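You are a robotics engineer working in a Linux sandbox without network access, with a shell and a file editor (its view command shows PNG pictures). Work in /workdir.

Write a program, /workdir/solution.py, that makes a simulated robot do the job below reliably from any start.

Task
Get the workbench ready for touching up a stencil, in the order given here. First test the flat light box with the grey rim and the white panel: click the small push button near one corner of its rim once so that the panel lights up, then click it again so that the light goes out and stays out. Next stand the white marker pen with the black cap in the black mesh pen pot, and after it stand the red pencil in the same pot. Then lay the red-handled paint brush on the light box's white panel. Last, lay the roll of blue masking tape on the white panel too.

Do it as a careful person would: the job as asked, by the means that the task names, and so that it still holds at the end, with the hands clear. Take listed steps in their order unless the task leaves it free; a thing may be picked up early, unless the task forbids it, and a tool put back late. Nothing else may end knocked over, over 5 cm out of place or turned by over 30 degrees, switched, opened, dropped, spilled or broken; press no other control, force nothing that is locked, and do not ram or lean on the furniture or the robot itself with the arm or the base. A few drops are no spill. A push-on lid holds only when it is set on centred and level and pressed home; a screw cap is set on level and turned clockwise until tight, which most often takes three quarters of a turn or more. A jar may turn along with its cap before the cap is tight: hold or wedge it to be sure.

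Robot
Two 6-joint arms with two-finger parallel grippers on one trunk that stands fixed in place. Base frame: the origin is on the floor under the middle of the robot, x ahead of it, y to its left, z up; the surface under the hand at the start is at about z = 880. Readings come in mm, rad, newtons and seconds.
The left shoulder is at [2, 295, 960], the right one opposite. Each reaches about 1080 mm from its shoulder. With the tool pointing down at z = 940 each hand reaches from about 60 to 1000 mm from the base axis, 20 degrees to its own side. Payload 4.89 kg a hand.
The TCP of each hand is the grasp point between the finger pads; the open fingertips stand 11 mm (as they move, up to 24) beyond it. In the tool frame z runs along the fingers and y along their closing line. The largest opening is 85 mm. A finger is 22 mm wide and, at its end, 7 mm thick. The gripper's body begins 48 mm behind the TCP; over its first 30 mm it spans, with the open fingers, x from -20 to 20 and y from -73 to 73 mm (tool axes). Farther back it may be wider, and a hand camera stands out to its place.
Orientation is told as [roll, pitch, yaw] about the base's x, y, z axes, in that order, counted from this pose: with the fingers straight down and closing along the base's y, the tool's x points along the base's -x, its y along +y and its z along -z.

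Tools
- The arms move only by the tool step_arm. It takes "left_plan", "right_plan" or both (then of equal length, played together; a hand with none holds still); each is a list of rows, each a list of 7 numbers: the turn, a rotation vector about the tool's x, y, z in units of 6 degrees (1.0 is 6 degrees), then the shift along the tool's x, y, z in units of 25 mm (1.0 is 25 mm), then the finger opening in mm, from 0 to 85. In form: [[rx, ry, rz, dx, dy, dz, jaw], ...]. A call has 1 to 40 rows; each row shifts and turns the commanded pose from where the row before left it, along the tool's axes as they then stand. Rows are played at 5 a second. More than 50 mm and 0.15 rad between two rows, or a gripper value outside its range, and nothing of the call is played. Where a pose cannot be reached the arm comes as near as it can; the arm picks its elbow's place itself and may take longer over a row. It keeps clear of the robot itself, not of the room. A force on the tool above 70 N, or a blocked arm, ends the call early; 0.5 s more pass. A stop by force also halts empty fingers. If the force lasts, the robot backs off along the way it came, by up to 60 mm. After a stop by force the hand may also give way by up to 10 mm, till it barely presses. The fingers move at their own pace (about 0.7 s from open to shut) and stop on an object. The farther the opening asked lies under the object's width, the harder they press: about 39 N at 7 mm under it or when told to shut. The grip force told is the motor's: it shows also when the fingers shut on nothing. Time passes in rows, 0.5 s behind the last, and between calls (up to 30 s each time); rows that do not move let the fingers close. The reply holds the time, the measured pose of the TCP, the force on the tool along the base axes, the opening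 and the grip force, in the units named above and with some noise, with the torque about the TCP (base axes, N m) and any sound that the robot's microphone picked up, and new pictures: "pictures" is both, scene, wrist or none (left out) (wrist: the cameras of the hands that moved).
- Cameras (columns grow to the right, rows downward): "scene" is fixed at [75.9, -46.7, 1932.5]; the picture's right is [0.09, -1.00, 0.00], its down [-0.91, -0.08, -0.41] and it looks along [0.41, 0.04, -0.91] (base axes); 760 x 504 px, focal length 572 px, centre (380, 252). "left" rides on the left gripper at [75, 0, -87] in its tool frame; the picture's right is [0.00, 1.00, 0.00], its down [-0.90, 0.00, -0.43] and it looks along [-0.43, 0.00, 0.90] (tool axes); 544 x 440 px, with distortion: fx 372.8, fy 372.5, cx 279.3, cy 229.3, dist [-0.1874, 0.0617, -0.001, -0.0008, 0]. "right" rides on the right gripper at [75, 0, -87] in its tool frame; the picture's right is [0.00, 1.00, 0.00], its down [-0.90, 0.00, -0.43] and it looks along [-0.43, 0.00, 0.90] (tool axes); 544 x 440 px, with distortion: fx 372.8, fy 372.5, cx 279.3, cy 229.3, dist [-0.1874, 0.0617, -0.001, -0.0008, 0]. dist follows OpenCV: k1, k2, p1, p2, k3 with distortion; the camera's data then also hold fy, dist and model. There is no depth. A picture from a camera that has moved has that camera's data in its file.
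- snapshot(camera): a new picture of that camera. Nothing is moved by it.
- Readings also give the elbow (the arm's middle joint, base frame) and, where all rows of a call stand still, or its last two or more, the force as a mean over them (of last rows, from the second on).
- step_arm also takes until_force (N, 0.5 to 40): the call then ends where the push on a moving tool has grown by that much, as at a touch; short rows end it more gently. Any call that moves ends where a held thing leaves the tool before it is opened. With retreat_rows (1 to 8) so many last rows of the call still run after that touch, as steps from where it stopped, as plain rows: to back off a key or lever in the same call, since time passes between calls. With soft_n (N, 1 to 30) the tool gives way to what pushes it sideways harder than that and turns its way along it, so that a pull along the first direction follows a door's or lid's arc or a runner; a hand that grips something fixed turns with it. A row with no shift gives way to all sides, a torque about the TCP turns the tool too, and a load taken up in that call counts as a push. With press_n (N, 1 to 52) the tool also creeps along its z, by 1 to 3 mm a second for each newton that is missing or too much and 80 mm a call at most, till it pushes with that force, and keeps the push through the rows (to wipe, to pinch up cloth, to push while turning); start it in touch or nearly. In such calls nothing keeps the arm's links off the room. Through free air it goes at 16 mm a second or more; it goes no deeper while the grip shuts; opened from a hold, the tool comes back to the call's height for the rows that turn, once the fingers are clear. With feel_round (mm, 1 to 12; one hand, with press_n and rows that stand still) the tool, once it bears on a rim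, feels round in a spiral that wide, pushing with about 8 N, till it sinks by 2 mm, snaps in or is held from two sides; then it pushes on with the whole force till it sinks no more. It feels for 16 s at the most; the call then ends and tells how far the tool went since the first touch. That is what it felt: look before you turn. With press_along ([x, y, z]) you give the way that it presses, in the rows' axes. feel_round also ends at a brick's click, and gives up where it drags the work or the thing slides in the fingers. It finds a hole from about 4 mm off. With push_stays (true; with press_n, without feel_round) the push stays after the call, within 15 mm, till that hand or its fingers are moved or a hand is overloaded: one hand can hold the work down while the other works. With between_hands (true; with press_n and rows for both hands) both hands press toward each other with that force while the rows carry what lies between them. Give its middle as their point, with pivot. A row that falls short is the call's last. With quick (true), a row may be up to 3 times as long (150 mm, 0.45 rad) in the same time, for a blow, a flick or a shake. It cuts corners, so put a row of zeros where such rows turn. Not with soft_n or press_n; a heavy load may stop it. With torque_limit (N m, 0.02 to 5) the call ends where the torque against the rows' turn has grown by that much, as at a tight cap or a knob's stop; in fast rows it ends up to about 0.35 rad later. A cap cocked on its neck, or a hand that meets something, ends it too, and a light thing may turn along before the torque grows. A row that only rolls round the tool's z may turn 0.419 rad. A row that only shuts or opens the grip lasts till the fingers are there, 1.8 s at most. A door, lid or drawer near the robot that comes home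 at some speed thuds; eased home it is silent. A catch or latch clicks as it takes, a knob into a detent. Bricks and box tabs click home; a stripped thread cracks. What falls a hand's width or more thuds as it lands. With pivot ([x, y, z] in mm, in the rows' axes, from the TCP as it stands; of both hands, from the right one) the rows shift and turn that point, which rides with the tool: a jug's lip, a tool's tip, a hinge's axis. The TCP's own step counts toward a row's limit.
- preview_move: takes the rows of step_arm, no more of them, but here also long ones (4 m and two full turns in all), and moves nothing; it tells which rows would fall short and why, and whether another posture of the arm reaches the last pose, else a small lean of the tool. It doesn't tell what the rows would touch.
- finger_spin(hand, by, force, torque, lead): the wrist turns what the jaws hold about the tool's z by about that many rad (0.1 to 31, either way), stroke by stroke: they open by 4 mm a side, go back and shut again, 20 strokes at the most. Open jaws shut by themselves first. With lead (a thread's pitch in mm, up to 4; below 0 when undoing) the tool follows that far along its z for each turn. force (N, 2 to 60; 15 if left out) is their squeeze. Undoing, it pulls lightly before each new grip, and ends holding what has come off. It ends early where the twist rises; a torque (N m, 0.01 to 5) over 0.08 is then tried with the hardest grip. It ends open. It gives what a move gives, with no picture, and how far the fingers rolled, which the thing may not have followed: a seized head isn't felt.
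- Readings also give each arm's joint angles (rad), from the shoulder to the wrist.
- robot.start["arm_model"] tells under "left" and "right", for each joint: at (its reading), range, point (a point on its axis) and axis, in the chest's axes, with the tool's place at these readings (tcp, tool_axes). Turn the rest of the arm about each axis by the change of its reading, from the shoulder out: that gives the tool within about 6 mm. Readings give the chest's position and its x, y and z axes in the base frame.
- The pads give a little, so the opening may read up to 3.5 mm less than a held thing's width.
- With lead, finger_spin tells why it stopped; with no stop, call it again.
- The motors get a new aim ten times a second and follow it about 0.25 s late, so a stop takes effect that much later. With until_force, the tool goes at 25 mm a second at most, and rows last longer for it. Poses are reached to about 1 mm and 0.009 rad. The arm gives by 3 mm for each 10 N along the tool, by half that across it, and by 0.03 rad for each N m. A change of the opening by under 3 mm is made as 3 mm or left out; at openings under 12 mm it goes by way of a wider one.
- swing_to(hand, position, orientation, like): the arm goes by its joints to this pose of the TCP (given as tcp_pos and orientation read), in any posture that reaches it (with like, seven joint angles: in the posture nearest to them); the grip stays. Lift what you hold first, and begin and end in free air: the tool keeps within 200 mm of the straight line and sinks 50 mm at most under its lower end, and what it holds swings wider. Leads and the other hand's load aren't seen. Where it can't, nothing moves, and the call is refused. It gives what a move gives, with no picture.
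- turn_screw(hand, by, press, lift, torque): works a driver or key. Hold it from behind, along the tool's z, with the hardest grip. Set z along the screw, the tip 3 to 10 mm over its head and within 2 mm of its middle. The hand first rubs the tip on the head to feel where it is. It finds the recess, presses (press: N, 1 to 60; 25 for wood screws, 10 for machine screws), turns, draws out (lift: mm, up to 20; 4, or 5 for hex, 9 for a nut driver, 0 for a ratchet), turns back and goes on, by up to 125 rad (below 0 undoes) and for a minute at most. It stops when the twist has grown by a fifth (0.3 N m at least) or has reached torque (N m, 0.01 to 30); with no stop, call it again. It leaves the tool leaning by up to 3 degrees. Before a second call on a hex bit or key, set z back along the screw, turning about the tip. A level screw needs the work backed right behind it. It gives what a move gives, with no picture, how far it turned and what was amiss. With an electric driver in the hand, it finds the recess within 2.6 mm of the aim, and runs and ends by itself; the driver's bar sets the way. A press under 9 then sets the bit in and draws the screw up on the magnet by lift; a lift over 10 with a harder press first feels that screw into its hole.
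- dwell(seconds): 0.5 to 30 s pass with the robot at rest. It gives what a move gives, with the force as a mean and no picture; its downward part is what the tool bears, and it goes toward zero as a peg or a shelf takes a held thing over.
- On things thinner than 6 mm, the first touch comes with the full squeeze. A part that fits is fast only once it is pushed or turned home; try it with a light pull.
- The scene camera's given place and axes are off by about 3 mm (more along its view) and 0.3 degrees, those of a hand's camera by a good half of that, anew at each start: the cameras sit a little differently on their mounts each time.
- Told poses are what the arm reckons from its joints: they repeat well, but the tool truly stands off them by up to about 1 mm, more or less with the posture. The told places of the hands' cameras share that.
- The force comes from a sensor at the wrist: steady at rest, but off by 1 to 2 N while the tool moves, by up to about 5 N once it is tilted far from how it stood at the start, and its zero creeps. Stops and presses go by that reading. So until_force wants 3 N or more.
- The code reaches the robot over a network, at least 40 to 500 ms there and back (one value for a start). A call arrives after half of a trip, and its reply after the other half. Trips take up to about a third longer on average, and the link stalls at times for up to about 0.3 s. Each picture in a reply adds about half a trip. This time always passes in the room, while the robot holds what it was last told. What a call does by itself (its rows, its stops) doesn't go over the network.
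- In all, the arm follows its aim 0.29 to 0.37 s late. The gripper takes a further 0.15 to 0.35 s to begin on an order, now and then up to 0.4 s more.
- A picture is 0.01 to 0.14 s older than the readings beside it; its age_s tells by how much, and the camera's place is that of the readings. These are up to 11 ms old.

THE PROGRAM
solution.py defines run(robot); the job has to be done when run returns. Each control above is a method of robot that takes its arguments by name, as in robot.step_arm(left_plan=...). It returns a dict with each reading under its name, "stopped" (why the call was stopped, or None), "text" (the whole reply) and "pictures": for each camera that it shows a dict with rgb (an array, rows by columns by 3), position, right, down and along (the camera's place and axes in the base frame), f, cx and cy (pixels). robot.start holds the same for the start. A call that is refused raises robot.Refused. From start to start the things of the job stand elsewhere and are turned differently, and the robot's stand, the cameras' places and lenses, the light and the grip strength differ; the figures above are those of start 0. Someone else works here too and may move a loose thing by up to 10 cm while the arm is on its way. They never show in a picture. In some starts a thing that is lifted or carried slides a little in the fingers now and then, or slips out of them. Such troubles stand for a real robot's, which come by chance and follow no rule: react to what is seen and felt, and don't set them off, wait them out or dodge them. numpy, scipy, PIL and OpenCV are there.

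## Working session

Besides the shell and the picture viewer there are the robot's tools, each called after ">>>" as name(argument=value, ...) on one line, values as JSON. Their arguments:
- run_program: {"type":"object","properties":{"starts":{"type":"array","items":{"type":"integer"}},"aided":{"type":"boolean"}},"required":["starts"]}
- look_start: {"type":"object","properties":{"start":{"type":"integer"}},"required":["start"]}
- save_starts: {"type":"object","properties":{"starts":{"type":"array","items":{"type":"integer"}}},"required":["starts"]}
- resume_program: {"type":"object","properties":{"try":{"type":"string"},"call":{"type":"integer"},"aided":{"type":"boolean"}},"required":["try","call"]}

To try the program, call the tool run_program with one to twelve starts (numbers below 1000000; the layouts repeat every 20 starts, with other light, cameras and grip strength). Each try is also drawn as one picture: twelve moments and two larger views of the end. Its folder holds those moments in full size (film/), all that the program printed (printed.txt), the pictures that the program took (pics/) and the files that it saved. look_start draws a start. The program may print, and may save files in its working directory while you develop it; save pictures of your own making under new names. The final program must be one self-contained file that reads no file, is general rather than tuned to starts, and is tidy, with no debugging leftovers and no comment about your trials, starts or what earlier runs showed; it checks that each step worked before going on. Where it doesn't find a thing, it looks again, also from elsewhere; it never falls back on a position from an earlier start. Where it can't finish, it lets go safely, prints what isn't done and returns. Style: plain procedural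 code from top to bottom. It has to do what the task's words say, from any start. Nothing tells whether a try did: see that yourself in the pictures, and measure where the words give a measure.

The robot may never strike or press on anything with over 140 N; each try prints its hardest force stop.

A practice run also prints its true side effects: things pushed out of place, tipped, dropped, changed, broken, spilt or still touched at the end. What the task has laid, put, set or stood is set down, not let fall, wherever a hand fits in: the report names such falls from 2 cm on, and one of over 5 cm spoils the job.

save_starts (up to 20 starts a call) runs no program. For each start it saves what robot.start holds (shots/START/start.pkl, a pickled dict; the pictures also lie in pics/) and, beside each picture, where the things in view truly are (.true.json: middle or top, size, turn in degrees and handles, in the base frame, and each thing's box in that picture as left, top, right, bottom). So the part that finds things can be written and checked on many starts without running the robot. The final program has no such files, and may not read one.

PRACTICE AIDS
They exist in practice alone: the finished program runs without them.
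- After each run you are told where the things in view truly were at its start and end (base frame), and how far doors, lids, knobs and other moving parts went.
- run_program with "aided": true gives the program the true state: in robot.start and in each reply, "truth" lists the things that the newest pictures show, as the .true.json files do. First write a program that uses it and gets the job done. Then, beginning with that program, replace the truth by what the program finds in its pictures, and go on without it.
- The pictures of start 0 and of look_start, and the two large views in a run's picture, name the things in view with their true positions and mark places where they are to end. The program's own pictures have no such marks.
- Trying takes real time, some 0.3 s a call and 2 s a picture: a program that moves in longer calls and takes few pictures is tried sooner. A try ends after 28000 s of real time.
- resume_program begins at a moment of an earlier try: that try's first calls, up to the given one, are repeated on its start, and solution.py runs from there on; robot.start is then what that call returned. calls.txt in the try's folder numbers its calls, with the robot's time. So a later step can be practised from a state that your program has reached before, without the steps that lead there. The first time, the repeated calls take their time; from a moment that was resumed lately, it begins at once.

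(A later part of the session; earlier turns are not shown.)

>>> run_program(starts=[60,61,63,65,66,68,69,70], aided=true)

```text
start 60: the program ran to its end; ended at 420 s after 162 calls; force stops 0; side effects: none; picture: runs/016_start60/film.png
truly, at the start (base frame, mm): light box power button middle [770.0, 55.0, 902.0], slid to -0.0 (shut 0.0, open 2.0); black marker middle [398.0, 5.0, 888.0], turned 90.0 degrees; pen pot middle [408.0, 91.0, 929.0], turned 87.0 degrees; pencil middle [306.0, -275.0, 884.0], turned 6.0 degrees; paint brush middle [273.0, -28.0, 888.0], turned -105.0 degrees; light box top top [621.0, -110.0, 902.0], turned 90.0 degrees; masking tape middle [274.0, 208.0, 906.0], turned 73.0 degrees; iron heat dial middle [540.0, 235.0, 967.0], turned to 0.0 degrees (shut 0.0, open 270.0); iron middle [555.0, 235.0, 964.0], turned 180.0 degrees; iron cord middle [570.0, 295.0, 901.0]; ceramic iron rest middle [555.0, 235.0, 884.0], turned 90.0 degrees; marker cap middle [448.0, 5.0, 888.0], turned 90.0 degrees; mixing cup middle [345.0, 450.0, 928.0], turned 90.0 degrees; measuring jug middle [725.0, 20.0, 1502.0], turned -90.0 degrees; heat gun switch middle [609.0, 444.0, 932.0], slid to -0.0 (shut 0.0, open 12.0); iron plug middle [838.0, 210.0, 1060.0], turned -90.0 degrees
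truly, at the end (base frame, mm): light box power button middle [770.0, 55.0, 902.0], slid to -0.0 (shut 0.0, open 2.0); black marker middle [391.0, 100.0, 954.0], turned 138.0 degrees; pen pot middle [408.0, 91.0, 929.0], turned 87.0 degrees; pencil middle [422.0, 82.0, 957.0], turned -55.0 degrees; paint brush middle [573.0, -152.0, 910.0], turned -90.0 degrees; light box top top [621.0, -110.0, 902.0], turned 90.0 degrees; masking tape middle [669.0, -9.0, 914.0], turned 73.0 degrees; iron heat dial middle [540.0, 235.0, 967.0], turned to 0.0 degrees (shut 0.0, open 270.0); mixing cup middle [345.0, 450.0, 928.0], turned 90.0 degrees; iron middle [555.0, 235.0, 964.0], turned 180.0 degrees; iron cord middle [569.0, 284.0, 907.0]; heat gun switch middle [609.0, 444.0, 932.0], slid to -0.0 (shut 0.0, open 12.0); heat gun middle [606.0, 506.0, 911.0], turned 90.0 degrees; ceramic iron rest middle [555.0, 235.0, 884.0], turned 90.0 degrees; stirring stick middle [270.0, 450.0, 882.0], turned 90.0 degrees; spare black shirt panel middle [529.0, -535.0, 880.0], its own corners [[793.0, -736.0, 880.0], [798.0, -338.0, 880.0], [264.0, -363.0, 880.0], [264.0, -700.0, 880.0]], 100% lying open
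truly, parts that move: light box power button slides from 0 (shut) to 2 (open) mm: -0 at the start, -0 to 1.1 on the way, -0 at the end; iron heat dial turns from 0 (shut) to 270 (open) degrees: 0 at the start, 0 to 0 on the way, 0 at the end; heat gun switch slides from 0 (shut) to 12 (open) mm: -0 at the start, -0 to -0 on the way, -0 at the end; kitchen scale tare button slides from 0 (shut) to 2 (open) mm: -0 at the start, -0 to -0 on the way, -0 at the end
All steps are done.

start 61: the program ran to its end; ended at 377 s after 162 calls; force stops 0; side effects: masking tape was dropped, not set down; masking tape was let fall 26 cm into its place; picture: runs/016_start61/film.png
truly, at the start (base frame, mm): light box power button middle [820.0, -45.0, 902.0], slid to -0.0 (shut 0.0, open 2.0); black marker middle [448.0, -95.0, 888.0], turned 90.0 degrees; pen pot middle [430.0, 10.0, 929.0], turned 90.0 degrees; pencil middle [461.0, -283.0, 884.0], turned 111.0 degrees; paint brush middle [340.0, -150.0, 888.0], turned 90.0 degrees; light box top top [671.0, -210.0, 902.0], turned 90.0 degrees; masking tape middle [324.0, 108.0, 906.0], turned 73.0 degrees; iron heat dial middle [590.0, 135.0, 967.0], turned to 0.0 degrees (shut 0.0, open 270.0); iron middle [605.0, 135.0, 964.0], turned 180.0 degrees; marker cap middle [498.0, -95.0, 888.0], turned 90.0 degrees; mixing cup middle [395.0, 350.0, 928.0], turned 90.0 degrees; ceramic iron rest middle [605.0, 135.0, 884.0], turned 90.0 degrees; iron cord middle [620.0, 195.0, 901.0]; stirring stick middle [320.0, 350.0, 882.0], turned 90.0 degrees; tub of green ink middle [775.0, -420.0, 1471.0], turned -90.0 degrees
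truly, at the end (base frame, mm): light box power button middle [820.0, -45.0, 902.0], slid to -0.0 (shut 0.0, open 2.0); black marker middle [449.0, -25.0, 944.0], turned -8.0 degrees; pen pot middle [438.0, -22.0, 929.0], turned 102.0 degrees; pencil middle [450.0, -8.0, 956.0], turned -164.0 degrees; paint brush middle [621.0, -255.0, 910.0], turned 89.0 degrees; light box top top [671.0, -210.0, 902.0], turned 90.0 degrees; masking tape middle [403.0, 82.0, 922.0], turned -28.0 degrees; mixing cup middle [395.0, 350.0, 928.0], turned 90.0 degrees; stirring stick middle [320.0, 350.0, 882.0], turned 90.0 degrees; kitchen scale tare button middle [339.0, 475.0, 899.0], slid to -0.0 (shut 0.0, open 2.0); heat gun middle [656.0, 406.0, 911.0], turned 90.0 degrees; kitchen scale middle [425.0, 530.0, 889.0], turned -90.0 degrees; heat gun switch middle [659.0, 344.0, 932.0], slid to -0.0 (shut 0.0, open 12.0); iron heat dial middle [593.0, 137.0, 967.0], turned to 0.0 degrees (shut 0.0, open 270.0); marker cap middle [469.0, -33.0, 990.0], turned -8.0 degrees; iron cord middle [630.0, 187.0, 905.0]
truly, parts that move: light box power button slides from 0 (shut) to 2 (open) mm: -0 at the start, -0 to 2 on the way, -0 at the end; iron heat dial turns from 0 (shut) to 270 (open) degrees: 0 at the start, 0 to 0 on the way, 0 at the end; kitchen scale tare button slides from 0 (shut) to 2 (open) mm: -0 at the start, -0 to -0 on the way, -0 at the end; heat gun switch slides from 0 (shut) to 12 (open) mm: -0 at the start, -0 to -0 on the way, -0 at the end
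Not done: lay the tape on the panel.

start 63: the program ran to its end; ended at 405 s after 170 calls; force stops 0; side effects: none; picture: runs/016_start63/film.png
truly, at the start (base frame, mm): light box power button middle [820.0, 105.0, 902.0], slid to -0.0 (shut 0.0, open 2.0); black marker middle [448.0, 55.0, 888.0], turned 90.0 degrees; pen pot middle [348.0, 144.0, 929.0], turned -98.0 degrees; pencil middle [420.0, -180.0, 884.0], turned 90.0 degrees; paint brush middle [347.0, -91.0, 888.0], turned -81.0 degrees; light box top top [671.0, -60.0, 902.0], turned 90.0 degrees; masking tape middle [327.0, 251.0, 904.0], turned 77.0 degrees; iron heat dial middle [590.0, 285.0, 967.0], turned to 0.0 degrees (shut 0.0, open 270.0); iron middle [605.0, 285.0, 964.0], turned 180.0 degrees; iron cord middle [619.0, 343.0, 901.0]; ceramic iron rest middle [605.0, 285.0, 884.0], turned 90.0 degrees; mixing cup middle [395.0, 500.0, 928.0], turned 90.0 degrees; heat gun switch middle [659.0, 494.0, 932.0], slid to -0.0 (shut 0.0, open 12.0); marker cap middle [498.0, 55.0, 888.0], turned 90.0 degrees; funnel middle [775.0, 260.0, 1492.0], turned -90.0 degrees; heat gun middle [656.0, 556.0, 911.0], turned 90.0 degrees
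truly, at the end (base frame, mm): light box power button middle [820.0, 105.0, 902.0], slid to -0.0 (shut 0.0, open 2.0); black marker middle [363.0, 150.0, 945.0], turned -17.0 degrees; pen pot middle [348.0, 144.0, 929.0], turned -98.0 degrees; pencil middle [363.0, 137.0, 955.0], turned 179.0 degrees; paint brush middle [623.0, -99.0, 910.0], turned -91.0 degrees; light box top top [671.0, -60.0, 902.0], turned 90.0 degrees; masking tape middle [718.0, 40.0, 914.0], turned 97.0 degrees; marker cap middle [379.0, 155.0, 993.0], turned -17.0 degrees; iron heat dial middle [591.0, 286.0, 967.0], turned to 0.0 degrees (shut 0.0, open 270.0); iron middle [606.0, 286.0, 964.0], turned 179.0 degrees; iron cord middle [624.0, 343.0, 900.0]; ceramic iron rest middle [605.0, 285.0, 884.0], turned 90.0 degrees; spare black shirt panel middle [579.0, -485.0, 880.0], its own corners [[843.0, -686.0, 880.0], [848.0, -288.0, 880.0], [314.0, -313.0, 880.0], [314.0, -650.0, 880.0]], 100% lying open; heat gun switch middle [659.0, 494.0, 932.0], slid to -0.0 (shut 0.0, open 12.0); heat gun middle [656.0, 556.0, 911.0], turned 90.0 degrees; steel plate for the heat gun middle [652.0, 570.0, 881.0], turned 90.0 degrees
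truly, parts that move: light box power button slides from 0 (shut) to 2 (open) mm: -0 at the start, -0 to 2 on the way, -0 at the end; iron heat dial turns from 0 (shut) to 270 (open) degrees: 0 at the start, 0 to 0 on the way, 0 at the end; heat gun switch slides from 0 (shut) to 12 (open) mm: -0 at the start, -0 to -0 on the way, -0 at the end
All steps are done.

start 65: the program ran to its end; ended at 416 s after 178 calls; force stops 0; side effects: masking tape is still touched; masking tape was dropped, not set down; masking tape was let fall 21 cm into its place; picture: runs/016_start65/film.png
truly, at the start (base frame, mm): light box power button middle [720.0, 105.0, 902.0], slid to -0.0 (shut 0.0, open 2.0); black marker middle [348.0, 55.0, 888.0], turned 90.0 degrees; pen pot middle [304.0, 128.0, 929.0], turned -165.0 degrees; pencil middle [307.0, -61.0, 884.0], turned 105.0 degrees; paint brush middle [218.0, -75.0, 888.0], turned -83.0 degrees; light box top top [571.0, -60.0, 902.0], turned 90.0 degrees; masking tape middle [223.0, 263.0, 906.0], turned 72.0 degrees; iron heat dial middle [490.0, 285.0, 967.0], turned to 0.0 degrees (shut 0.0, open 270.0); light box middle [580.0, -60.0, 891.0], turned 90.0 degrees; iron middle [505.0, 285.0, 964.0], turned 180.0 degrees; iron cord middle [521.0, 347.0, 901.0]; marker cap middle [398.0, 55.0, 888.0], turned 90.0 degrees; ceramic iron rest middle [505.0, 285.0, 884.0], turned 90.0 degrees; iron plug middle [788.0, 260.0, 1060.0], turned -90.0 degrees; heat gun switch middle [559.0, 494.0, 932.0], slid to -0.0 (shut 0.0, open 12.0); measuring jug middle [675.0, 70.0, 1502.0], turned -90.0 degrees
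truly, at the end (base frame, mm): light box power button middle [720.0, 105.0, 902.0], slid to -0.0 (shut 0.0, open 2.0); black marker middle [325.0, 133.0, 946.0], turned 20.0 degrees; pen pot middle [307.0, 128.0, 929.0], turned -166.0 degrees; pencil middle [321.0, 123.0, 955.0], turned 161.0 degrees; paint brush middle [526.0, -103.0, 910.0], turned -91.0 degrees; light box top top [571.0, -60.0, 902.0], turned 90.0 degrees; masking tape middle [46.0, 26.0, 809.0], turned -20.0 degrees; iron heat dial middle [491.0, 285.0, 967.0], turned to 0.0 degrees (shut 0.0, open 270.0); iron middle [506.0, 286.0, 964.0], turned 180.0 degrees; iron cord middle [525.0, 340.0, 905.0]; marker cap middle [337.0, 139.0, 995.0], turned 20.0 degrees; ceramic iron rest middle [505.0, 285.0, 884.0], turned 90.0 degrees; heat gun switch middle [559.0, 494.0, 932.0], slid to -0.0 (shut 0.0, open 12.0); mixing cup middle [295.0, 500.0, 928.0], turned 90.0 degrees; spare black shirt panel middle [479.0, -485.0, 880.0], its own corners [[743.0, -686.0, 880.0], [748.0, -288.0, 880.0], [214.0, -313.0, 880.0], [214.0, -650.0, 880.0]], 100% lying open; heat gun middle [556.0, 556.0, 911.0], turned 90.0 degrees
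truly, parts that move: light box power button slides from 0 (shut) to 2 (open) mm: -0 at the start, -0 to 1 on the way, -0 at the end; iron heat dial turns from 0 (shut) to 270 (open) degrees: 0 at the start, 0 to 0 on the way, 0 at the end; heat gun switch slides from 0 (shut) to 12 (open) mm: -0 at the start, -0 to -0 on the way, -0 at the end
Not done: lay the tape on the panel.

start 66: the program ran to its end; ended at 488 s after 197 calls; force stops 0; side effects: none; picture: runs/016_start66/film.png
truly, at the start (base frame, mm): light box power button middle [770.0, 55.0, 902.0], slid to -0.0 (shut 0.0, open 2.0); black marker middle [398.0, 5.0, 888.0], turned 90.0 degrees; pen pot middle [380.0, 110.0, 929.0], turned 90.0 degrees; pencil middle [391.0, -158.0, 884.0], turned -75.0 degrees; paint brush middle [280.0, -137.0, 888.0], turned -91.0 degrees; light box top top [621.0, -110.0, 902.0], turned 90.0 degrees; masking tape middle [274.0, 208.0, 906.0], turned 73.0 degrees; iron heat dial middle [540.0, 235.0, 967.0], turned to 0.0 degrees (shut 0.0, open 270.0); iron middle [555.0, 235.0, 964.0], turned 180.0 degrees; iron cord middle [570.0, 295.0, 901.0]; ceramic iron rest middle [555.0, 235.0, 884.0], turned 90.0 degrees; heat gun switch middle [609.0, 444.0, 932.0], slid to -0.0 (shut 0.0, open 12.0); iron plug middle [838.0, 210.0, 1060.0], turned -90.0 degrees; heat gun middle [606.0, 506.0, 911.0], turned 90.0 degrees; mixing cup middle [345.0, 450.0, 928.0], turned 90.0 degrees; marker cap middle [448.0, 5.0, 888.0], turned 90.0 degrees
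truly, at the end (base frame, mm): light box power button middle [770.0, 55.0, 902.0], slid to -0.0 (shut 0.0, open 2.0); black marker middle [401.0, 111.0, 946.0], turned -102.0 degrees; pen pot middle [380.0, 110.0, 929.0], turned 90.0 degrees; pencil middle [375.0, 124.0, 955.0], turned -60.0 degrees; paint brush middle [572.0, -155.0, 910.0], turned -91.0 degrees; light box top top [621.0, -110.0, 902.0], turned 90.0 degrees; masking tape middle [668.0, -12.0, 914.0], turned 175.0 degrees; iron heat dial middle [539.0, 235.0, 967.0], turned to 0.0 degrees (shut 0.0, open 270.0); mixing cup middle [345.0, 450.0, 928.0], turned 90.0 degrees; iron middle [554.0, 235.0, 964.0], turned -180.0 degrees; marker cap middle [412.0, 109.0, 996.0], turned -102.0 degrees; iron cord middle [580.0, 292.0, 901.0]; heat gun switch middle [609.0, 444.0, 932.0], slid to -0.0 (shut 0.0, open 12.0); heat gun middle [606.0, 506.0, 911.0], turned 90.0 degrees; ceramic iron rest middle [555.0, 235.0, 884.0], turned 90.0 degrees; stirring stick middle [270.0, 450.0, 882.0], turned 90.0 degrees
truly, parts that move: light box power button slides from 0 (shut) to 2 (open) mm: -0 at the start, -0 to 2 on the way, -0 at the end; iron heat dial turns from 0 (shut) to 270 (open) degrees: 0 at the start, 0 to 0 on the way, 0 at the end; heat gun switch slides from 0 (shut) to 12 (open) mm: -0 at the start, -0 to -0 on the way, -0 at the end; kitchen scale tare button slides from 0 (shut) to 2 (open) mm: -0 at the start, -0 to -0 on the way, -0 at the end
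All steps are done.

start 68: the program ran to its end; ended at 365 s after 165 calls; force stops 0; side effects: masking tape was dropped, not set down; masking tape was let fall 9 cm into its place; picture: runs/016_start68/film.png
truly, at the start (base frame, mm): light box power button middle [720.0, 5.0, 902.0], slid to -0.0 (shut 0.0, open 2.0); black marker middle [348.0, -45.0, 888.0], turned 90.0 degrees; pen pot middle [330.0, 60.0, 929.0], turned 90.0 degrees; pencil middle [191.0, -178.0, 884.0], turned -87.0 degrees; paint brush middle [271.0, -196.0, 888.0], turned -85.0 degrees; light box top top [571.0, -160.0, 902.0], turned 90.0 degrees; masking tape middle [224.0, 158.0, 906.0], turned 73.0 degrees; iron heat dial middle [490.0, 185.0, 967.0], turned to 0.0 degrees (shut 0.0, open 270.0); funnel middle [675.0, 160.0, 1492.0], turned -90.0 degrees; iron middle [505.0, 186.0, 964.0], turned 180.0 degrees; ceramic iron rest middle [505.0, 185.0, 884.0], turned 90.0 degrees; iron cord middle [520.0, 246.0, 901.0]; marker cap middle [398.0, -45.0, 888.0], turned 90.0 degrees
truly, at the end (base frame, mm): light box power button middle [720.0, 5.0, 902.0], slid to -0.0 (shut 0.0, open 2.0); black marker middle [348.0, 68.0, 945.0], turned -7.0 degrees; pen pot middle [332.0, 67.0, 929.0], turned 91.0 degrees; pencil middle [349.0, 55.0, 957.0], turned 1.0 degrees; paint brush middle [523.0, -202.0, 910.0], turned -90.0 degrees; light box top top [571.0, -160.0, 902.0], turned 90.0 degrees; masking tape middle [319.0, -13.0, 933.0], turned 85.0 degrees; iron heat dial middle [487.0, 185.0, 967.0], turned to 0.0 degrees (shut 0.0, open 270.0); heat gun switch middle [558.0, 394.0, 932.0], slid to -0.0 (shut 0.0, open 12.0); mixing cup middle [295.0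, 400.0, 928.0], turned 90.0 degrees; heat gun middle [556.0, 457.0, 911.0], turned 90.0 degrees; iron cord middle [511.0, 225.0, 910.0]; iron middle [502.0, 185.0, 964.0], turned -179.0 degrees; ceramic iron rest middle [505.0, 185.0, 884.0], turned 90.0 degrees; steel plate for the heat gun middle [552.0, 470.0, 881.0], turned 90.0 degrees; marker cap middle [365.0, 67.0, 993.0], turned -7.0 degrees
truly, parts that move: light box power button slides from 0 (shut) to 2 (open) mm: -0 at the start, -0 to 1 on the way, -0 at the end; iron heat dial turns from 0 (shut) to 270 (open) degrees: 0 at the start, 0 to 0 on the way, 0 at the end; heat gun switch slides from 0 (shut) to 12 (open) mm: -0 at the start, -0 to -0 on the way, -0 at the end; kitchen scale tare button slides from 0 (shut) to 2 (open) mm: -0 at the start, -0 to -0 on the way, -0 at the end
Not done: lay the tape on the panel.

start 69: the program ran to its end; ended at 467 s after 186 calls; force stops 0; side effects: masking tape is still touched; masking tape was dropped, not set down; picture: runs/016_start69/film.png
truly, at the start (base frame, mm): light box power button middle [720.0, 105.0, 902.0], slid to -0.0 (shut 0.0, open 2.0); black marker middle [348.0, 55.0, 888.0], turned 90.0 degrees; pen pot middle [271.0, 138.0, 929.0], turned 90.0 degrees; pencil middle [370.0, -89.0, 884.0], turned 98.0 degrees; paint brush middle [229.0, -49.0, 888.0], turned -83.0 degrees; light box top top [571.0, -60.0, 902.0], turned 90.0 degrees; masking tape middle [223.0, 263.0, 906.0], turned 72.0 degrees; iron heat dial middle [490.0, 285.0, 967.0], turned to 0.0 degrees (shut 0.0, open 270.0); iron middle [505.0, 285.0, 964.0], turned 180.0 degrees; light box middle [580.0, -60.0, 891.0], turned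 90.0 degrees; tub of green ink middle [675.0, -270.0, 1471.0], turned -90.0 degrees; marker cap middle [398.0, 55.0, 888.0], turned 90.0 degrees; ceramic iron rest middle [505.0, 285.0, 884.0], turned 90.0 degrees; measuring jug middle [675.0, 70.0, 1502.0], turned -90.0 degrees; iron cord middle [521.0, 347.0, 901.0]; iron plug middle [788.0, 260.0, 1060.0], turned -90.0 degrees
truly, at the end (base frame, mm): light box power button middle [720.0, 105.0, 902.0], slid to -0.0 (shut 0.0, open 2.0); black marker middle [268.0, 102.0, 949.0], turned 166.0 degrees; pen pot middle [276.0, 108.0, 929.0], turned 61.0 degrees; pencil middle [281.0, 85.0, 958.0], turned 152.0 degrees; paint brush middle [526.0, -102.0, 910.0], turned -90.0 degrees; light box top top [571.0, -60.0, 902.0], turned 90.0 degrees; masking tape middle [143.0, 278.0, 850.0], turned -28.0 degrees; iron heat dial middle [492.0, 286.0, 967.0], turned to 0.0 degrees (shut 0.0, open 270.0); iron middle [507.0, 286.0, 964.0], turned 179.0 degrees; iron cord middle [525.0, 347.0, 903.0]; ceramic iron rest middle [505.0, 285.0, 884.0], turned 90.0 degrees; mixing cup middle [295.0, 500.0, 928.0], turned 90.0 degrees; spare black shirt panel middle [479.0, -485.0, 880.0], its own corners [[743.0, -686.0, 880.0], [748.0, -288.0, 880.0], [214.0, -313.0, 880.0], [214.0, -650.0, 880.0]], 100% lying open; heat gun middle [556.0, 556.0, 911.0], turned 90.0 degrees; marker cap middle [279.0, 126.0, 906.0], turned 166.0 degrees; stirring stick middle [220.0, 500.0, 882.0], turned 90.0 degrees
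truly, parts that move: light box power button slides from 0 (shut) to 2 (open) mm: -0 at the start, -0 to 1.6 on the way, -0 at the end; iron heat dial turns from 0 (shut) to 270 (open) degrees: 0 at the start, 0 to 0 on the way, 0 at the end; heat gun switch slides from 0 (shut) to 12 (open) mm: -0 at the start, -0 to -0 on the way, -0 at the end
Not done: lay the tape on the panel.

start 70: the program ran to its end; ended at 388 s after 166 calls; force stops 0; side effects: none; picture: runs/016_start70/film.png
truly, at the start (base frame, mm): light box power button middle [720.0, 5.0, 902.0], slid to -0.0 (shut 0.0, open 2.0); black marker middle [348.0, -45.0, 888.0], turned 90.0 degrees; pen pot middle [233.0, 38.0, 929.0], turned -94.0 degrees; pencil middle [363.0, -240.0, 884.0], turned -104.0 degrees; paint brush middle [226.0, -193.0, 888.0], turned 82.0 degrees; light box top top [571.0, -160.0, 902.0], turned 90.0 degrees; masking tape middle [227.0, 151.0, 903.0], turned 77.0 degrees; tub of black ink middle [675.0, -485.0, 1471.0], turned -90.0 degrees; iron heat dial middle [490.0, 185.0, 967.0], turned to 0.0 degrees (shut 0.0, open 270.0); iron middle [505.0, 185.0, 964.0], turned 180.0 degrees; marker cap middle [398.0, -45.0, 888.0], turned 90.0 degrees; ceramic iron rest middle [505.0, 185.0, 884.0], turned 90.0 degrees; iron cord middle [519.0, 243.0, 901.0]; light box middle [580.0, -160.0, 891.0], turned 90.0 degrees
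truly, at the end (base frame, mm): light box power button middle [720.0, 5.0, 902.0], slid to -0.0 (shut 0.0, open 2.0); black marker middle [257.0, 42.0, 944.0], turned 100.0 degrees; pen pot middle [244.0, 44.0, 929.0], turned -95.0 degrees; pencil middle [253.0, 56.0, 955.0], turned -147.0 degrees; paint brush middle [526.0, -203.0, 910.0], turned 91.0 degrees; light box top top [571.0, -160.0, 902.0], turned 90.0 degrees; masking tape middle [621.0, -58.0, 914.0], turned 54.0 degrees; iron heat dial middle [491.0, 186.0, 967.0], turned to 0.0 degrees (shut 0.0, open 270.0); heat gun switch middle [559.0, 394.0, 932.0], slid to -0.0 (shut 0.0, open 12.0); mixing cup middle [295.0, 400.0, 928.0], turned 90.0 degrees; heat gun middle [556.0, 456.0, 911.0], turned 90.0 degrees; iron cord middle [521.0, 242.0, 901.0]; iron middle [506.0, 186.0, 964.0], turned 179.0 degrees; ceramic iron rest middle [505.0, 185.0, 884.0], turned 90.0 degrees; steel plate for the heat gun middle [552.0, 470.0, 881.0], turned 90.0 degrees; stirring stick middle [220.0, 400.0, 882.0], turned 90.0 degrees
truly, parts that move: light box power button slides from 0 (shut) to 2 (open) mm: -0 at the start, -0 to 1.5 on the way, -0 at the end; iron heat dial turns from 0 (shut) to 270 (open) degrees: 0 at the start, 0 to 0 on the way, 0 at the end; heat gun switch slides from 0 (shut) to 12 (open) mm: -0 at the start, -0 to -0 on the way, -0 at the end; kitchen scale tare button slides from 0 (shut) to 2 (open) mm: -0 at the start, -0 to -0 on the way, -0 at the end
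All steps are done.
```

```bash
cd /workdir && ls && cat dev/build.sh && wc -l dev/*.py && cat dev/a_motion.py
```

```text
dev
pics
runs
shots
solution.py
start0
tmp_sheet.png
#!/bin/bash
cd /workdir
if [ "$1" = final ]; then cat dev/a_motion.py dev/b_vision.py dev/c_job.py | grep -v '# DEV$' > solution.py
else cat dev/a_motion.py dev/b_vision.py dev/c_job.py dev/z_dev.py > solution.py; fi
python3 -c "import ast;ast.parse(open('solution.py').read())" && wc -l solution.py
   408 dev/a_motion.py
   322 dev/a_motion_v1.py
   562 dev/aided_v1.py
    32 dev/b_truth.py
   294 dev/b_vision.py
   252 dev/b_vision_v1.py
    55 dev/base0.py
   586 dev/c_job.py
    12 dev/crop.py
    29 dev/data.py
     7 dev/ed.py
    20 dev/mont.py
     9 dev/ov.py
    15 dev/pk.py
     8 dev/rep.py
    12 dev/sheet.py
    27 dev/shelf.py
    39 dev/t2.py
    36 dev/t3.py
    12 dev/t4.py
    32 dev/t_held.py
    46 dev/t_plan.py
    32 dev/t_vis.py
    22 dev/v_base.py
    27 dev/x_drop.py
    23 dev/x_from.py
    13 dev/x_lift.py
    28 dev/x_tape.py
     8 dev/xs.py
    42 dev/z_dev.py
  3010 total
"""Gets the workbench ready: tests the light box, stands the marker and the pencil in
the pen pot, and lays the brush and the masking tape on the light box's panel."""
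from functools import lru_cache

import cv2
import numpy as np
from scipy.spatial.distance import cdist
from scipy.spatial.transform import Rotation

# All lengths are in mm, in the base frame unless said otherwise.
UP = np.array([0.0, 0.0, 1.0])
DOWN = np.diag([-1.0, 1.0, -1.0])
SIDE = {"left": 1, "right": -1}
JOINT_LOW = np.array([-2.9, -1.55, 0.2, -1.05, 0.4, -2.95])
JOINT_HIGH = np.array([2.9, 1.85, 2.72, 4.6, 2.74, 2.95])
UPPER_ARM, FOREARM, WRIST_SIDE, WRIST_LINK, HAND_LENGTH = 425.0, 392.0, 134.0, 100.0, 242.0
# A hand's camera in the tool frame, and the way in which it looks past the fingers.
CAMERA, CAMERA_RAY = np.array([75.0, 0.0, -87.0]), np.array([-0.31, 0.0, 0.95])

BENCH = 880.0
SHELF_UNDERSIDE = BENCH + 510
WORK_AREA = (np.array([150.0, -520.0]), np.array([850.0, 480.0]))
# Rectangles in the light box's own axes: half sizes, and how far their middles lie along its x.
BOX = (np.array([160.0, 210.0]), 0.0)
PANEL = (np.array([126.0, 185.0]), -9.0)
BENCH_TOP = (np.array([310.0, 700.0]), -95.0)
BOX_TOP = BENCH + 22
BUTTON = np.array([140.0, 165.0, 2.0])
POT_RADIUS, POT_FLOOR, POT_RIM = 40.0, BENCH + 6, BENCH + 98
TAPE_OUTER, TAPE_CORE, TAPE_INNER, TAPE_WIDTH = 56.0, 41.0, 38.0, 25.0
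# Length, width and height of the long things as they lie.
SIZE = {"marker": (132.0, 17.0, 17.0), "pencil": (172.0, 7.6, 7.6), "brush": (220.0, 51.0, 17.0)}
PENS = ("marker", "pencil")
# How far a thing is lifted straight up before it is carried; the roll may have to shed the iron's cord.
LIFT = {"marker": 30.0, "pencil": 30.0, "brush": 30.0, "tape": 150.0}
THINGS = ("box", "iron", "pot", "marker", "pencil", "brush", "tape")

WOOD = np.array([182.0, 155.0, 127.0])
RED, BLUE, DARK, BLACK, PALE, TEAL, BRIGHT = range(7)
# For each thing: the colour at its middle, the height of that middle, the search's
# step and angles, and the least contrast along its outline that counts as found.
SEARCH = {"box": (None, 22.0, 14.0, range(-40, 41, 5), 0.5),
          "button": (DARK, 24.0, 3.0, [0], 0.55),
          "iron": (None, 20.0, 12.0, range(0, 360, 10), 0.45),
          "pot": (None, 0.0, 4.0, [0], 0.56),
          "tape": (None, 18.0, 5.0, [0], 0.5),
          "marker": (PALE, 8.5, 5.0, range(0, 360, 6), 0.62),
          "pencil": (RED, 3.8, 3.0, range(0, 360, 3), 0.5),
          "brush": (RED, 8.5, 7.0, range(0, 360, 6), 0.55)}
WALLS = {"box": 18.0, "pot": 96.0, "tape": TAPE_WIDTH}

# The robot, its last reply, the jaws' orders, what each hand holds and how far the job is.
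state = {}
# The things as last seen, each as (middle, unit direction).
seen = {}


# ---------------------------------------------------------------- geometry

def unit(v):
    return np.asarray(v, float) / np.linalg.norm(v)


def heading(angle):
    return np.array([np.cos(angle), np.sin(angle), 0.0])


def turn(vector):
    return cv2.Rodrigues(np.array(vector, float))[0]


def flat_axes(direction):
    """Axes of a lying thing: along it, across it, up."""
    along = heading(np.arctan2(direction[1], direction[0]))
    return np.column_stack([along, np.cross(UP, along), UP])


def tool_axes(camera_side, fingers):
    """Tool axes with z along `fingers` and x as near to `camera_side` as can be."""
    z = unit(fingers)
    y = unit(np.cross(z, camera_side))
    return np.column_stack([np.cross(y, z), y, z])


def leaning(azimuth, tilt):
    """Tool axes with the fingers leaning toward `azimuth` and the camera on the other side."""
    return turn(azimuth * UP) @ turn([0, -tilt, 0]) @ DOWN


def angle_between(a, b):
    return np.arccos(np.clip((np.trace(a.T @ b) - 1) / 2, -1, 1))


def within(points, rectangle, margin=0.0):
    """Which points lie in a rectangle that goes with the light box, grown by `margin`."""
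    (middle, direction), (half, shift) = seen["box"], rectangle
    return (np.abs(((points - middle) @ flat_axes(direction))[..., :2] - [shift, 0]) < half + margin).all(axis=-1)


def ground(points):
    return np.where(within(points, BOX), BOX_TOP, BENCH) if "box" in seen else BENCH


def grid(low, high, step):
    """Level points from low to high, as rows by columns by 3."""
    xs, ys = np.arange(low[0], high[0], step), np.arange(low[1], high[1], step)
    return np.stack(np.meshgrid(xs, ys, [0.0]), axis=-1)[:, :, 0]


def fingertip(opening):
    """How far the fingertips stand beyond the TCP."""
    return float(np.interp(opening, [20, 30, 45, 60, 85], [23.9, 23.4, 21.6, 18.7, 10.8]))


def chain(a, b, radius, count):
    """Spheres (x, y, z, radius) in a row from a to b."""
    return np.column_stack([np.linspace(a, b, count), np.full(count, float(radius))])


def placed(spheres, p, R):
    return np.column_stack([spheres[:, :3] @ R.T + p, spheres[:, 3]])


# ---------------------------------------------------------------- the arm's shape

def solve_arm(hand, p, R):
    """Joint angles and the links as spheres (inner links, wrist), or None if out of reach."""
    side = SIDE[hand]
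    base = np.array([60.0, 420.0 * side, 960.0])
    z = R[:, 2]
    wrist3 = p - HAND_LENGTH * z
    reach = wrist3 - base
    radius = np.hypot(reach[0], reach[1])
    if radius < WRIST_SIDE + 40:
        return None
    pan = np.arctan2(reach[1], reach[0]) + side * np.arcsin(WRIST_SIDE / radius)
    ahead, inward = heading(pan), -side * heading(pan + np.pi / 2)
    link = unit(np.cross(z, -side * inward))
    wrist2 = wrist3 - WRIST_LINK * link
    out, high = (wrist2 - base) @ ahead, wrist2[2] - base[2]
    cosine = (out ** 2 + high ** 2 - UPPER_ARM ** 2 - FOREARM ** 2) / (2 * UPPER_ARM * FOREARM)
    if abs(cosine) > 1:
        return None
    bend = np.arccos(cosine)
    lift = np.arctan2(out, high) - np.arctan2(FOREARM * np.sin(bend), UPPER_ARM + FOREARM * cosine)
    joints = np.array([-side * pan, lift, bend,
                       lift + bend + np.pi / 2 - np.arctan2(link @ ahead, link[2]),
                       np.arccos(np.clip(z @ inward, -1, 1)),
                       side * np.arctan2(np.cross(link, R[:, 0]) @ z, -link @ R[:, 0])])
    elbow = base + UPPER_ARM * (np.sin(lift) * ahead + np.cos(lift) * UP)
    wrist1 = wrist2 - WRIST_SIDE * inward
    inner = np.vstack([chain(base, base + 165 * inward, 62, 4),
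                       chain(base + 138 * inward, elbow + 138 * inward, 50, 9),
                       chain(elbow - 10 * inward, elbow + 160 * inward, 62, 4),
                       chain(elbow, wrist1, 42, 10)])
    wrist = np.vstack([chain(wrist1 - 25 * inward, wrist2, 44, 5),
                       chain(wrist2 - 25 * link, wrist3, 44, 4),
                       chain(wrist3 - 25 * z, wrist3 + 95 * z, 44, 4)])
    return joints, inner, wrist


@lru_cache
def gripper_shape(opening):
    """The gripper as spheres in the tool frame: (finger pads, the rest with the camera)."""
    half, tip = opening / 2, fingertip(opening)
    pads, rest = [], [chain([0, -20, -70], [0, 20, -70], 23, 3), chain([0, 0, -108], [0, 0, -140], 40, 2),
                      chain([75, 0, -97], [80, 0, -105], 22, 2), chain([40, 0, -125], [65, 0, -115], 12, 3)]
    for s in (-1, 1):
        knuckle, hinge = [s * (half + 27), tip - 52], [s * (53 + 0.14 * opening), -64 - 0.25 * opening]
        for x in (-7, 7):
            pads.append(chain([x, s * (half + 4), tip - 4], [x, s * (half + 4), tip - 36], 4.5, 5))
            rest.append(chain([x, s * (half + 10), tip - 40], [x, *knuckle], 8, 3))
            rest.append(chain([x, *knuckle], [x, *hinge], 8, 5))
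            rest.append(chain([1.6 * x, s * (half + 8), tip - 50], [1.6 * x, s * 14, -70], 9, 3))
        rest.append(chain([0, *hinge], [0, s * 30, -86], 13, 3))
    return np.vstack(pads), np.vstack(rest)


def hand_pose(hand):
    now = state["now"]
    R = Rotation.from_euler("xyz", now[hand + "_orientation"]).as_matrix() @ DOWN
    return np.array(now[hand + "_tcp_pos"], float), R


def other(hand):
    return "left" if hand == "right" else "right"


def whole_arm(hand):
    """All spheres of an arm as it stands."""
    p, R = hand_pose(hand)
    arm = solve_arm(hand, p, R)
    gripper = placed(np.vstack(gripper_shape(round(state["now"][hand + "_opening"]))), p, R)
    return np.vstack([gripper, *arm[1:]]) if arm else gripper


# ---------------------------------------------------------------- clearance

def ring(middle, axis, radius, thickness):
    first = unit(np.cross([0.0, 1.0, 0.01], axis))
    angles = np.radians(np.arange(0, 360, 12))[:, None]
    points = middle + radius * (np.cos(angles) * first + np.sin(angles) * np.cross(axis, first))
    return np.column_stack([points, np.full(len(points), thickness)])


def body(name, middle, direction):
    """A small thing as spheres."""
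    if name == "tape":
        return ring(middle, direction, TAPE_OUTER - 11, TAPE_WIDTH / 2)
    length, width, height = SIZE[name]
    if name in PENS:
        return chain(middle - direction * (length - width) / 2, middle + direction * (length - width) / 2, width / 2, 18)
    strips = [chain([a, side, 0], [b, side, 0], height / 2, 8)
              for a, b, sides in ((-104, -8, (-6, 6)), (8, 102, (-17, 0, 17))) for side in sides]
    return placed(np.vstack(strips), middle, flat_axes(direction))


def surroundings(hand, opening, skip=(), loaded=False):
    """What a hand has to keep clear of, and its own shape.

    Large things are upright prisms with round corners: x, y, direction, half sizes, corner radius, foot, top.
    """
    shapes = {"box": (*BOX[0], 0, 0, BOX_TOP), "pot": (0, 0, POT_RADIUS, 0, POT_RIM),
              "iron": (125, 33, 30, 0, BENCH + 165)}
    # The shelf reaches out over the light box's middle and the wall is just behind the box.
    # Until the box is found, the arms keep low over the far half of the bench.
    box_x = seen["box"][0][0] if "box" in seen else np.mean(WORK_AREA, axis=0)[0]
    prisms = [[box_x + 475, 0, 1, 0, 500, 2000, 0, SHELF_UNDERSIDE, 3000], [box_x + 705, 0, 1, 0, 500, 2000, 0, 0, 3000]]
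    spheres = [np.array([[0.0, 0.0, 0.0, 0.0]])]
    for name, (middle, direction) in seen.items():
        if name == "pot":
            spheres.append(ring(np.array([*middle[:2], POT_RIM - 3]), UP, POT_RADIUS - 1, 3.0))
        if name in shapes and name not in skip:
            prisms.append([*middle[:2], *direction[:2], *shapes[name]])
        elif name not in skip:
            doubt = 12.0 if name in state["standing"] and "pot" not in skip else 0.0
            spheres.append(body(name, middle, direction) + [0, 0, 0, doubt])
    pads, rest = gripper_shape(round(opening))
    if loaded:
        rest = np.vstack([rest, state["held"][hand]["shape"]])
    return {"hand": hand, "prisms": np.array(prisms, float), "spheres": np.vstack(spheres),
            "far arm": whole_arm(other(hand)), "pads": pads, "rest": rest}


def gap_to(spheres, prisms):
    x, y, c, s, half_a, half_b, corner, foot, top = prisms.T
    dx, dy, z = spheres[:, :1] - x, spheres[:, 1:2] - y, spheres[:, 2:3]
    a, b = np.abs(dx * c + dy * s) - half_a, np.abs(dy * c - dx * s) - half_b
    aside = np.hypot(np.maximum(a, 0), np.maximum(b, 0)) + np.minimum(np.maximum(a, b), 0) - corner
    above = np.maximum(foot - z, z - top)
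    gap = np.hypot(np.maximum(aside, 0), np.maximum(above, 0)) + np.minimum(np.maximum(aside, above), 0)
    return (gap - spheres[:, 3:]).min()


def gap_between(a, b):
    return (cdist(a[:, :3], b[:, :3]) - a[:, 3:] - b[:, 3]).min()


def gaps(room, poses):
    """Yields the least gap to the room and the robot at each pose; -inf where it is out of reach."""
    last = None
    for p, R in poses:
        arm = solve_arm(room["hand"], p, R)
        if (arm is None or (arm[0] < JOINT_LOW).any() or (arm[0] > JOINT_HIGH).any()
                or last is not None and np.abs(arm[0] - last).max() > 1.0):
            yield -np.inf
            return
        last, inner, wrist = arm
        rest = placed(room["rest"], p, R)
        outer = np.vstack([rest, wrist])
        whole = np.vstack([placed(room["pads"], p, R), outer, inner])
        yield min(gap_to(whole, room["prisms"]), gap_between(whole, room["spheres"]),
                  (outer[:, 2] - outer[:, 3]).min() - BENCH, gap_between(whole, room["far arm"]) - 20,
                  gap_between(rest, inner) - 10, gap_between(wrist, inner[:13]) - 10)


def clearance(room, poses):
    return min(gaps(room, poses))


# ---------------------------------------------------------------- moving

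def lean_and_spin(hand, p, R):
    """The tool's lean from upright and its spin, counted the way the last joint can turn."""
    axis = np.cross(-UP, R[:, 2])
    lean = axis * np.arctan2(np.linalg.norm(axis), -R[2, 2]) / max(np.linalg.norm(axis), 1e-9)
    upright = turn(-lean) @ R @ DOWN
    spin = np.arctan2(upright[1, 0], upright[0, 0])
    arm = solve_arm(hand, p, R)
    if arm:
        spin += 2 * np.pi * np.round((SIDE[hand] * (arm[0][5] - arm[0][0]) - spin) / (2 * np.pi))
    return lean, spin


def line(hand, start, goal, step=35.0):
    """Poses from start (left out) to goal, at most `step` apart."""
    (p0, _), (p1, _) = start, goal
    (lean0, spin0), (lean1, spin1) = lean_and_spin(hand, *start), lean_and_spin(hand, *goal)
    angle = np.linalg.norm(lean1 - lean0) + abs(spin1 - spin0)
    count = int(np.ceil(max(np.linalg.norm(p1 - p0) / step, angle / 0.13, 1)))
    return [(p0 + t * (p1 - p0), turn(lean0 + t * (lean1 - lean0)) @ turn((spin0 + t * (spin1 - spin0)) * UP) @ DOWN)
            for t in np.arange(1, count + 1) / count]


def play(hand, poses, **options):
    """Plays the poses; returns why the robot stopped early, or None."""
    p, R = hand_pose(hand)
    rows = []
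    for next_p, next_R in poses:
        rotation = Rotation.from_matrix(R.T @ next_R).as_rotvec(degrees=True) / 6
        rows.append([*rotation.tolist(), *(R.T @ (next_p - p) / 25).tolist(), float(state["jaw"][hand])])
        p, R = next_p, next_R
    for first in range(0, len(rows), 40):
        state["now"] = state["robot"].step_arm(**{hand + "_plan": rows[first:first + 40]}, **options)
        trace(hand, poses[min(first + 40, len(poses)) - 1])  # DEV
        if state["now"]["stopped"]:
            return state["now"]["stopped"]
    return None


def move(hand, p, R, step=35.0, **options):
    return play(hand, line(hand, hand_pose(hand), (p, R), step), **options)


def shift(hand, by, step=35.0, **options):
    p, R = hand_pose(hand)
    return move(hand, p + by, R, step, **options)


def set_jaw(hand, opening):
    state["jaw"][hand] = opening
    play(hand, [hand_pose(hand)] * 5)


def is_at(hand, p, R, distance, angle):
    at, axes = hand_pose(hand)
    return np.linalg.norm(at - p) < distance and angle_between(axes, R) < angle


def spin_needed(hand, p, R):
    return abs(lean_and_spin(hand, p, R)[1] - lean_and_spin(hand, *hand_pose(hand))[1])


def ways(hand, start, goal):
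    """Lists of stops from start to goal, the short and low ones first."""
    (p0, R0), (p1, R1) = start, goal
    between = line(hand, start, goal)
    halfway = between[(len(between) - 1) // 2][1]
    found = [[]]
    for height in {max(p0[2], p1[2]), *(min(p0[2], p1[2]) + np.array([0, 45, 90, 140, 200, 280]))}:
        over0, over1 = ((np.array([*p[:2], max(p[2], height)]), R) for p, R in (start, goal))
        found += [[over0, over1], [over0], [over1]]
        for via in grid((260, -300), (600, 420), 80).reshape(-1, 3) + height * UP:
            found += [[over0, (via, halfway), over1], [(via, halfway), over1], [over0, (via, R0), (via, R1), over1]]

    def effort(stops):
        points = np.array([p for p, _ in stops])
        return np.linalg.norm(np.diff(points, axis=0), axis=1).sum() + 2 * points[:, 2].max() + 10 * len(stops)

    return sorted(([start, *way, goal] for way in found), key=effort)


def route(room, start, goal, step):
    """The first way that keeps well clear, else the clearest: its poses, or None if each would touch."""
    hand = room["hand"]
    ends = [(pose[0], clearance(room, [pose])) for pose in (start, goal)]
    touching = min(2.0, ends[0][1] - 1.5)
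    if ends[1][1] < touching or ends[1][1] == -np.inf:
        return None
    best, best_spare = None, -np.inf
    for stops in ways(hand, start, goal):
        if any(clearance(room, [stop]) < touching for stop in stops[1:-1]):
            continue
        poses = [pose for a, b in zip(stops, stops[1:]) for pose in line(hand, a, b, step)]
        spare = np.inf
        for (p, _), gap in zip(poses, gaps(room, poses)):
            wanted = min(22.0, *(end_gap - 3 + 0.1 * np.linalg.norm(p - end) for end, end_gap in ends))
            spare = min(spare, gap - wanted) if gap >= touching and gap > -np.inf else -np.inf
            if spare <= best_spare:
                break
        else:
            best, best_spare = poses, spare + 2
            if spare >= 0:
                break
    log("   route", hand, best and len(best), round(best_spare, 1), [round(e[1]) if e[1] > -999 else None for e in ends], best and round(max(p[2] for p, _ in best)))  # DEV
    return best


def travel(hand, p, R, skip=()):
    """Goes to a pose by a clear way; tells whether the hand got there."""
    loaded = state["held"][hand] is not None
    opening = state["now"][hand + "_opening"]
    room = surroundings(hand, opening if loaded else max(opening, state["jaw"][hand]), skip, loaded)
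    poses = route(room, hand_pose(hand), (p, R), 25.0 if loaded else 35.0)
    if not poses or play(hand, poses):
        return False
    if 2 < np.linalg.norm(hand_pose(hand)[0] - p) < 20 and move(hand, p, R):
        return False
    return is_at(hand, p, R, 6, 0.06)


def park(hand):
    """Takes a hand off to its own side, out of the scene camera's way."""
    for x, y, z in ((420.0, 345.0, 1130.0), (420.0, 345.0, 1200.0)):
        p = np.array([x, y * SIDE[hand], z])
        if is_at(hand, p, DOWN, 10, 0.1) or travel(hand, p, DOWN):
            return True
    return False
```

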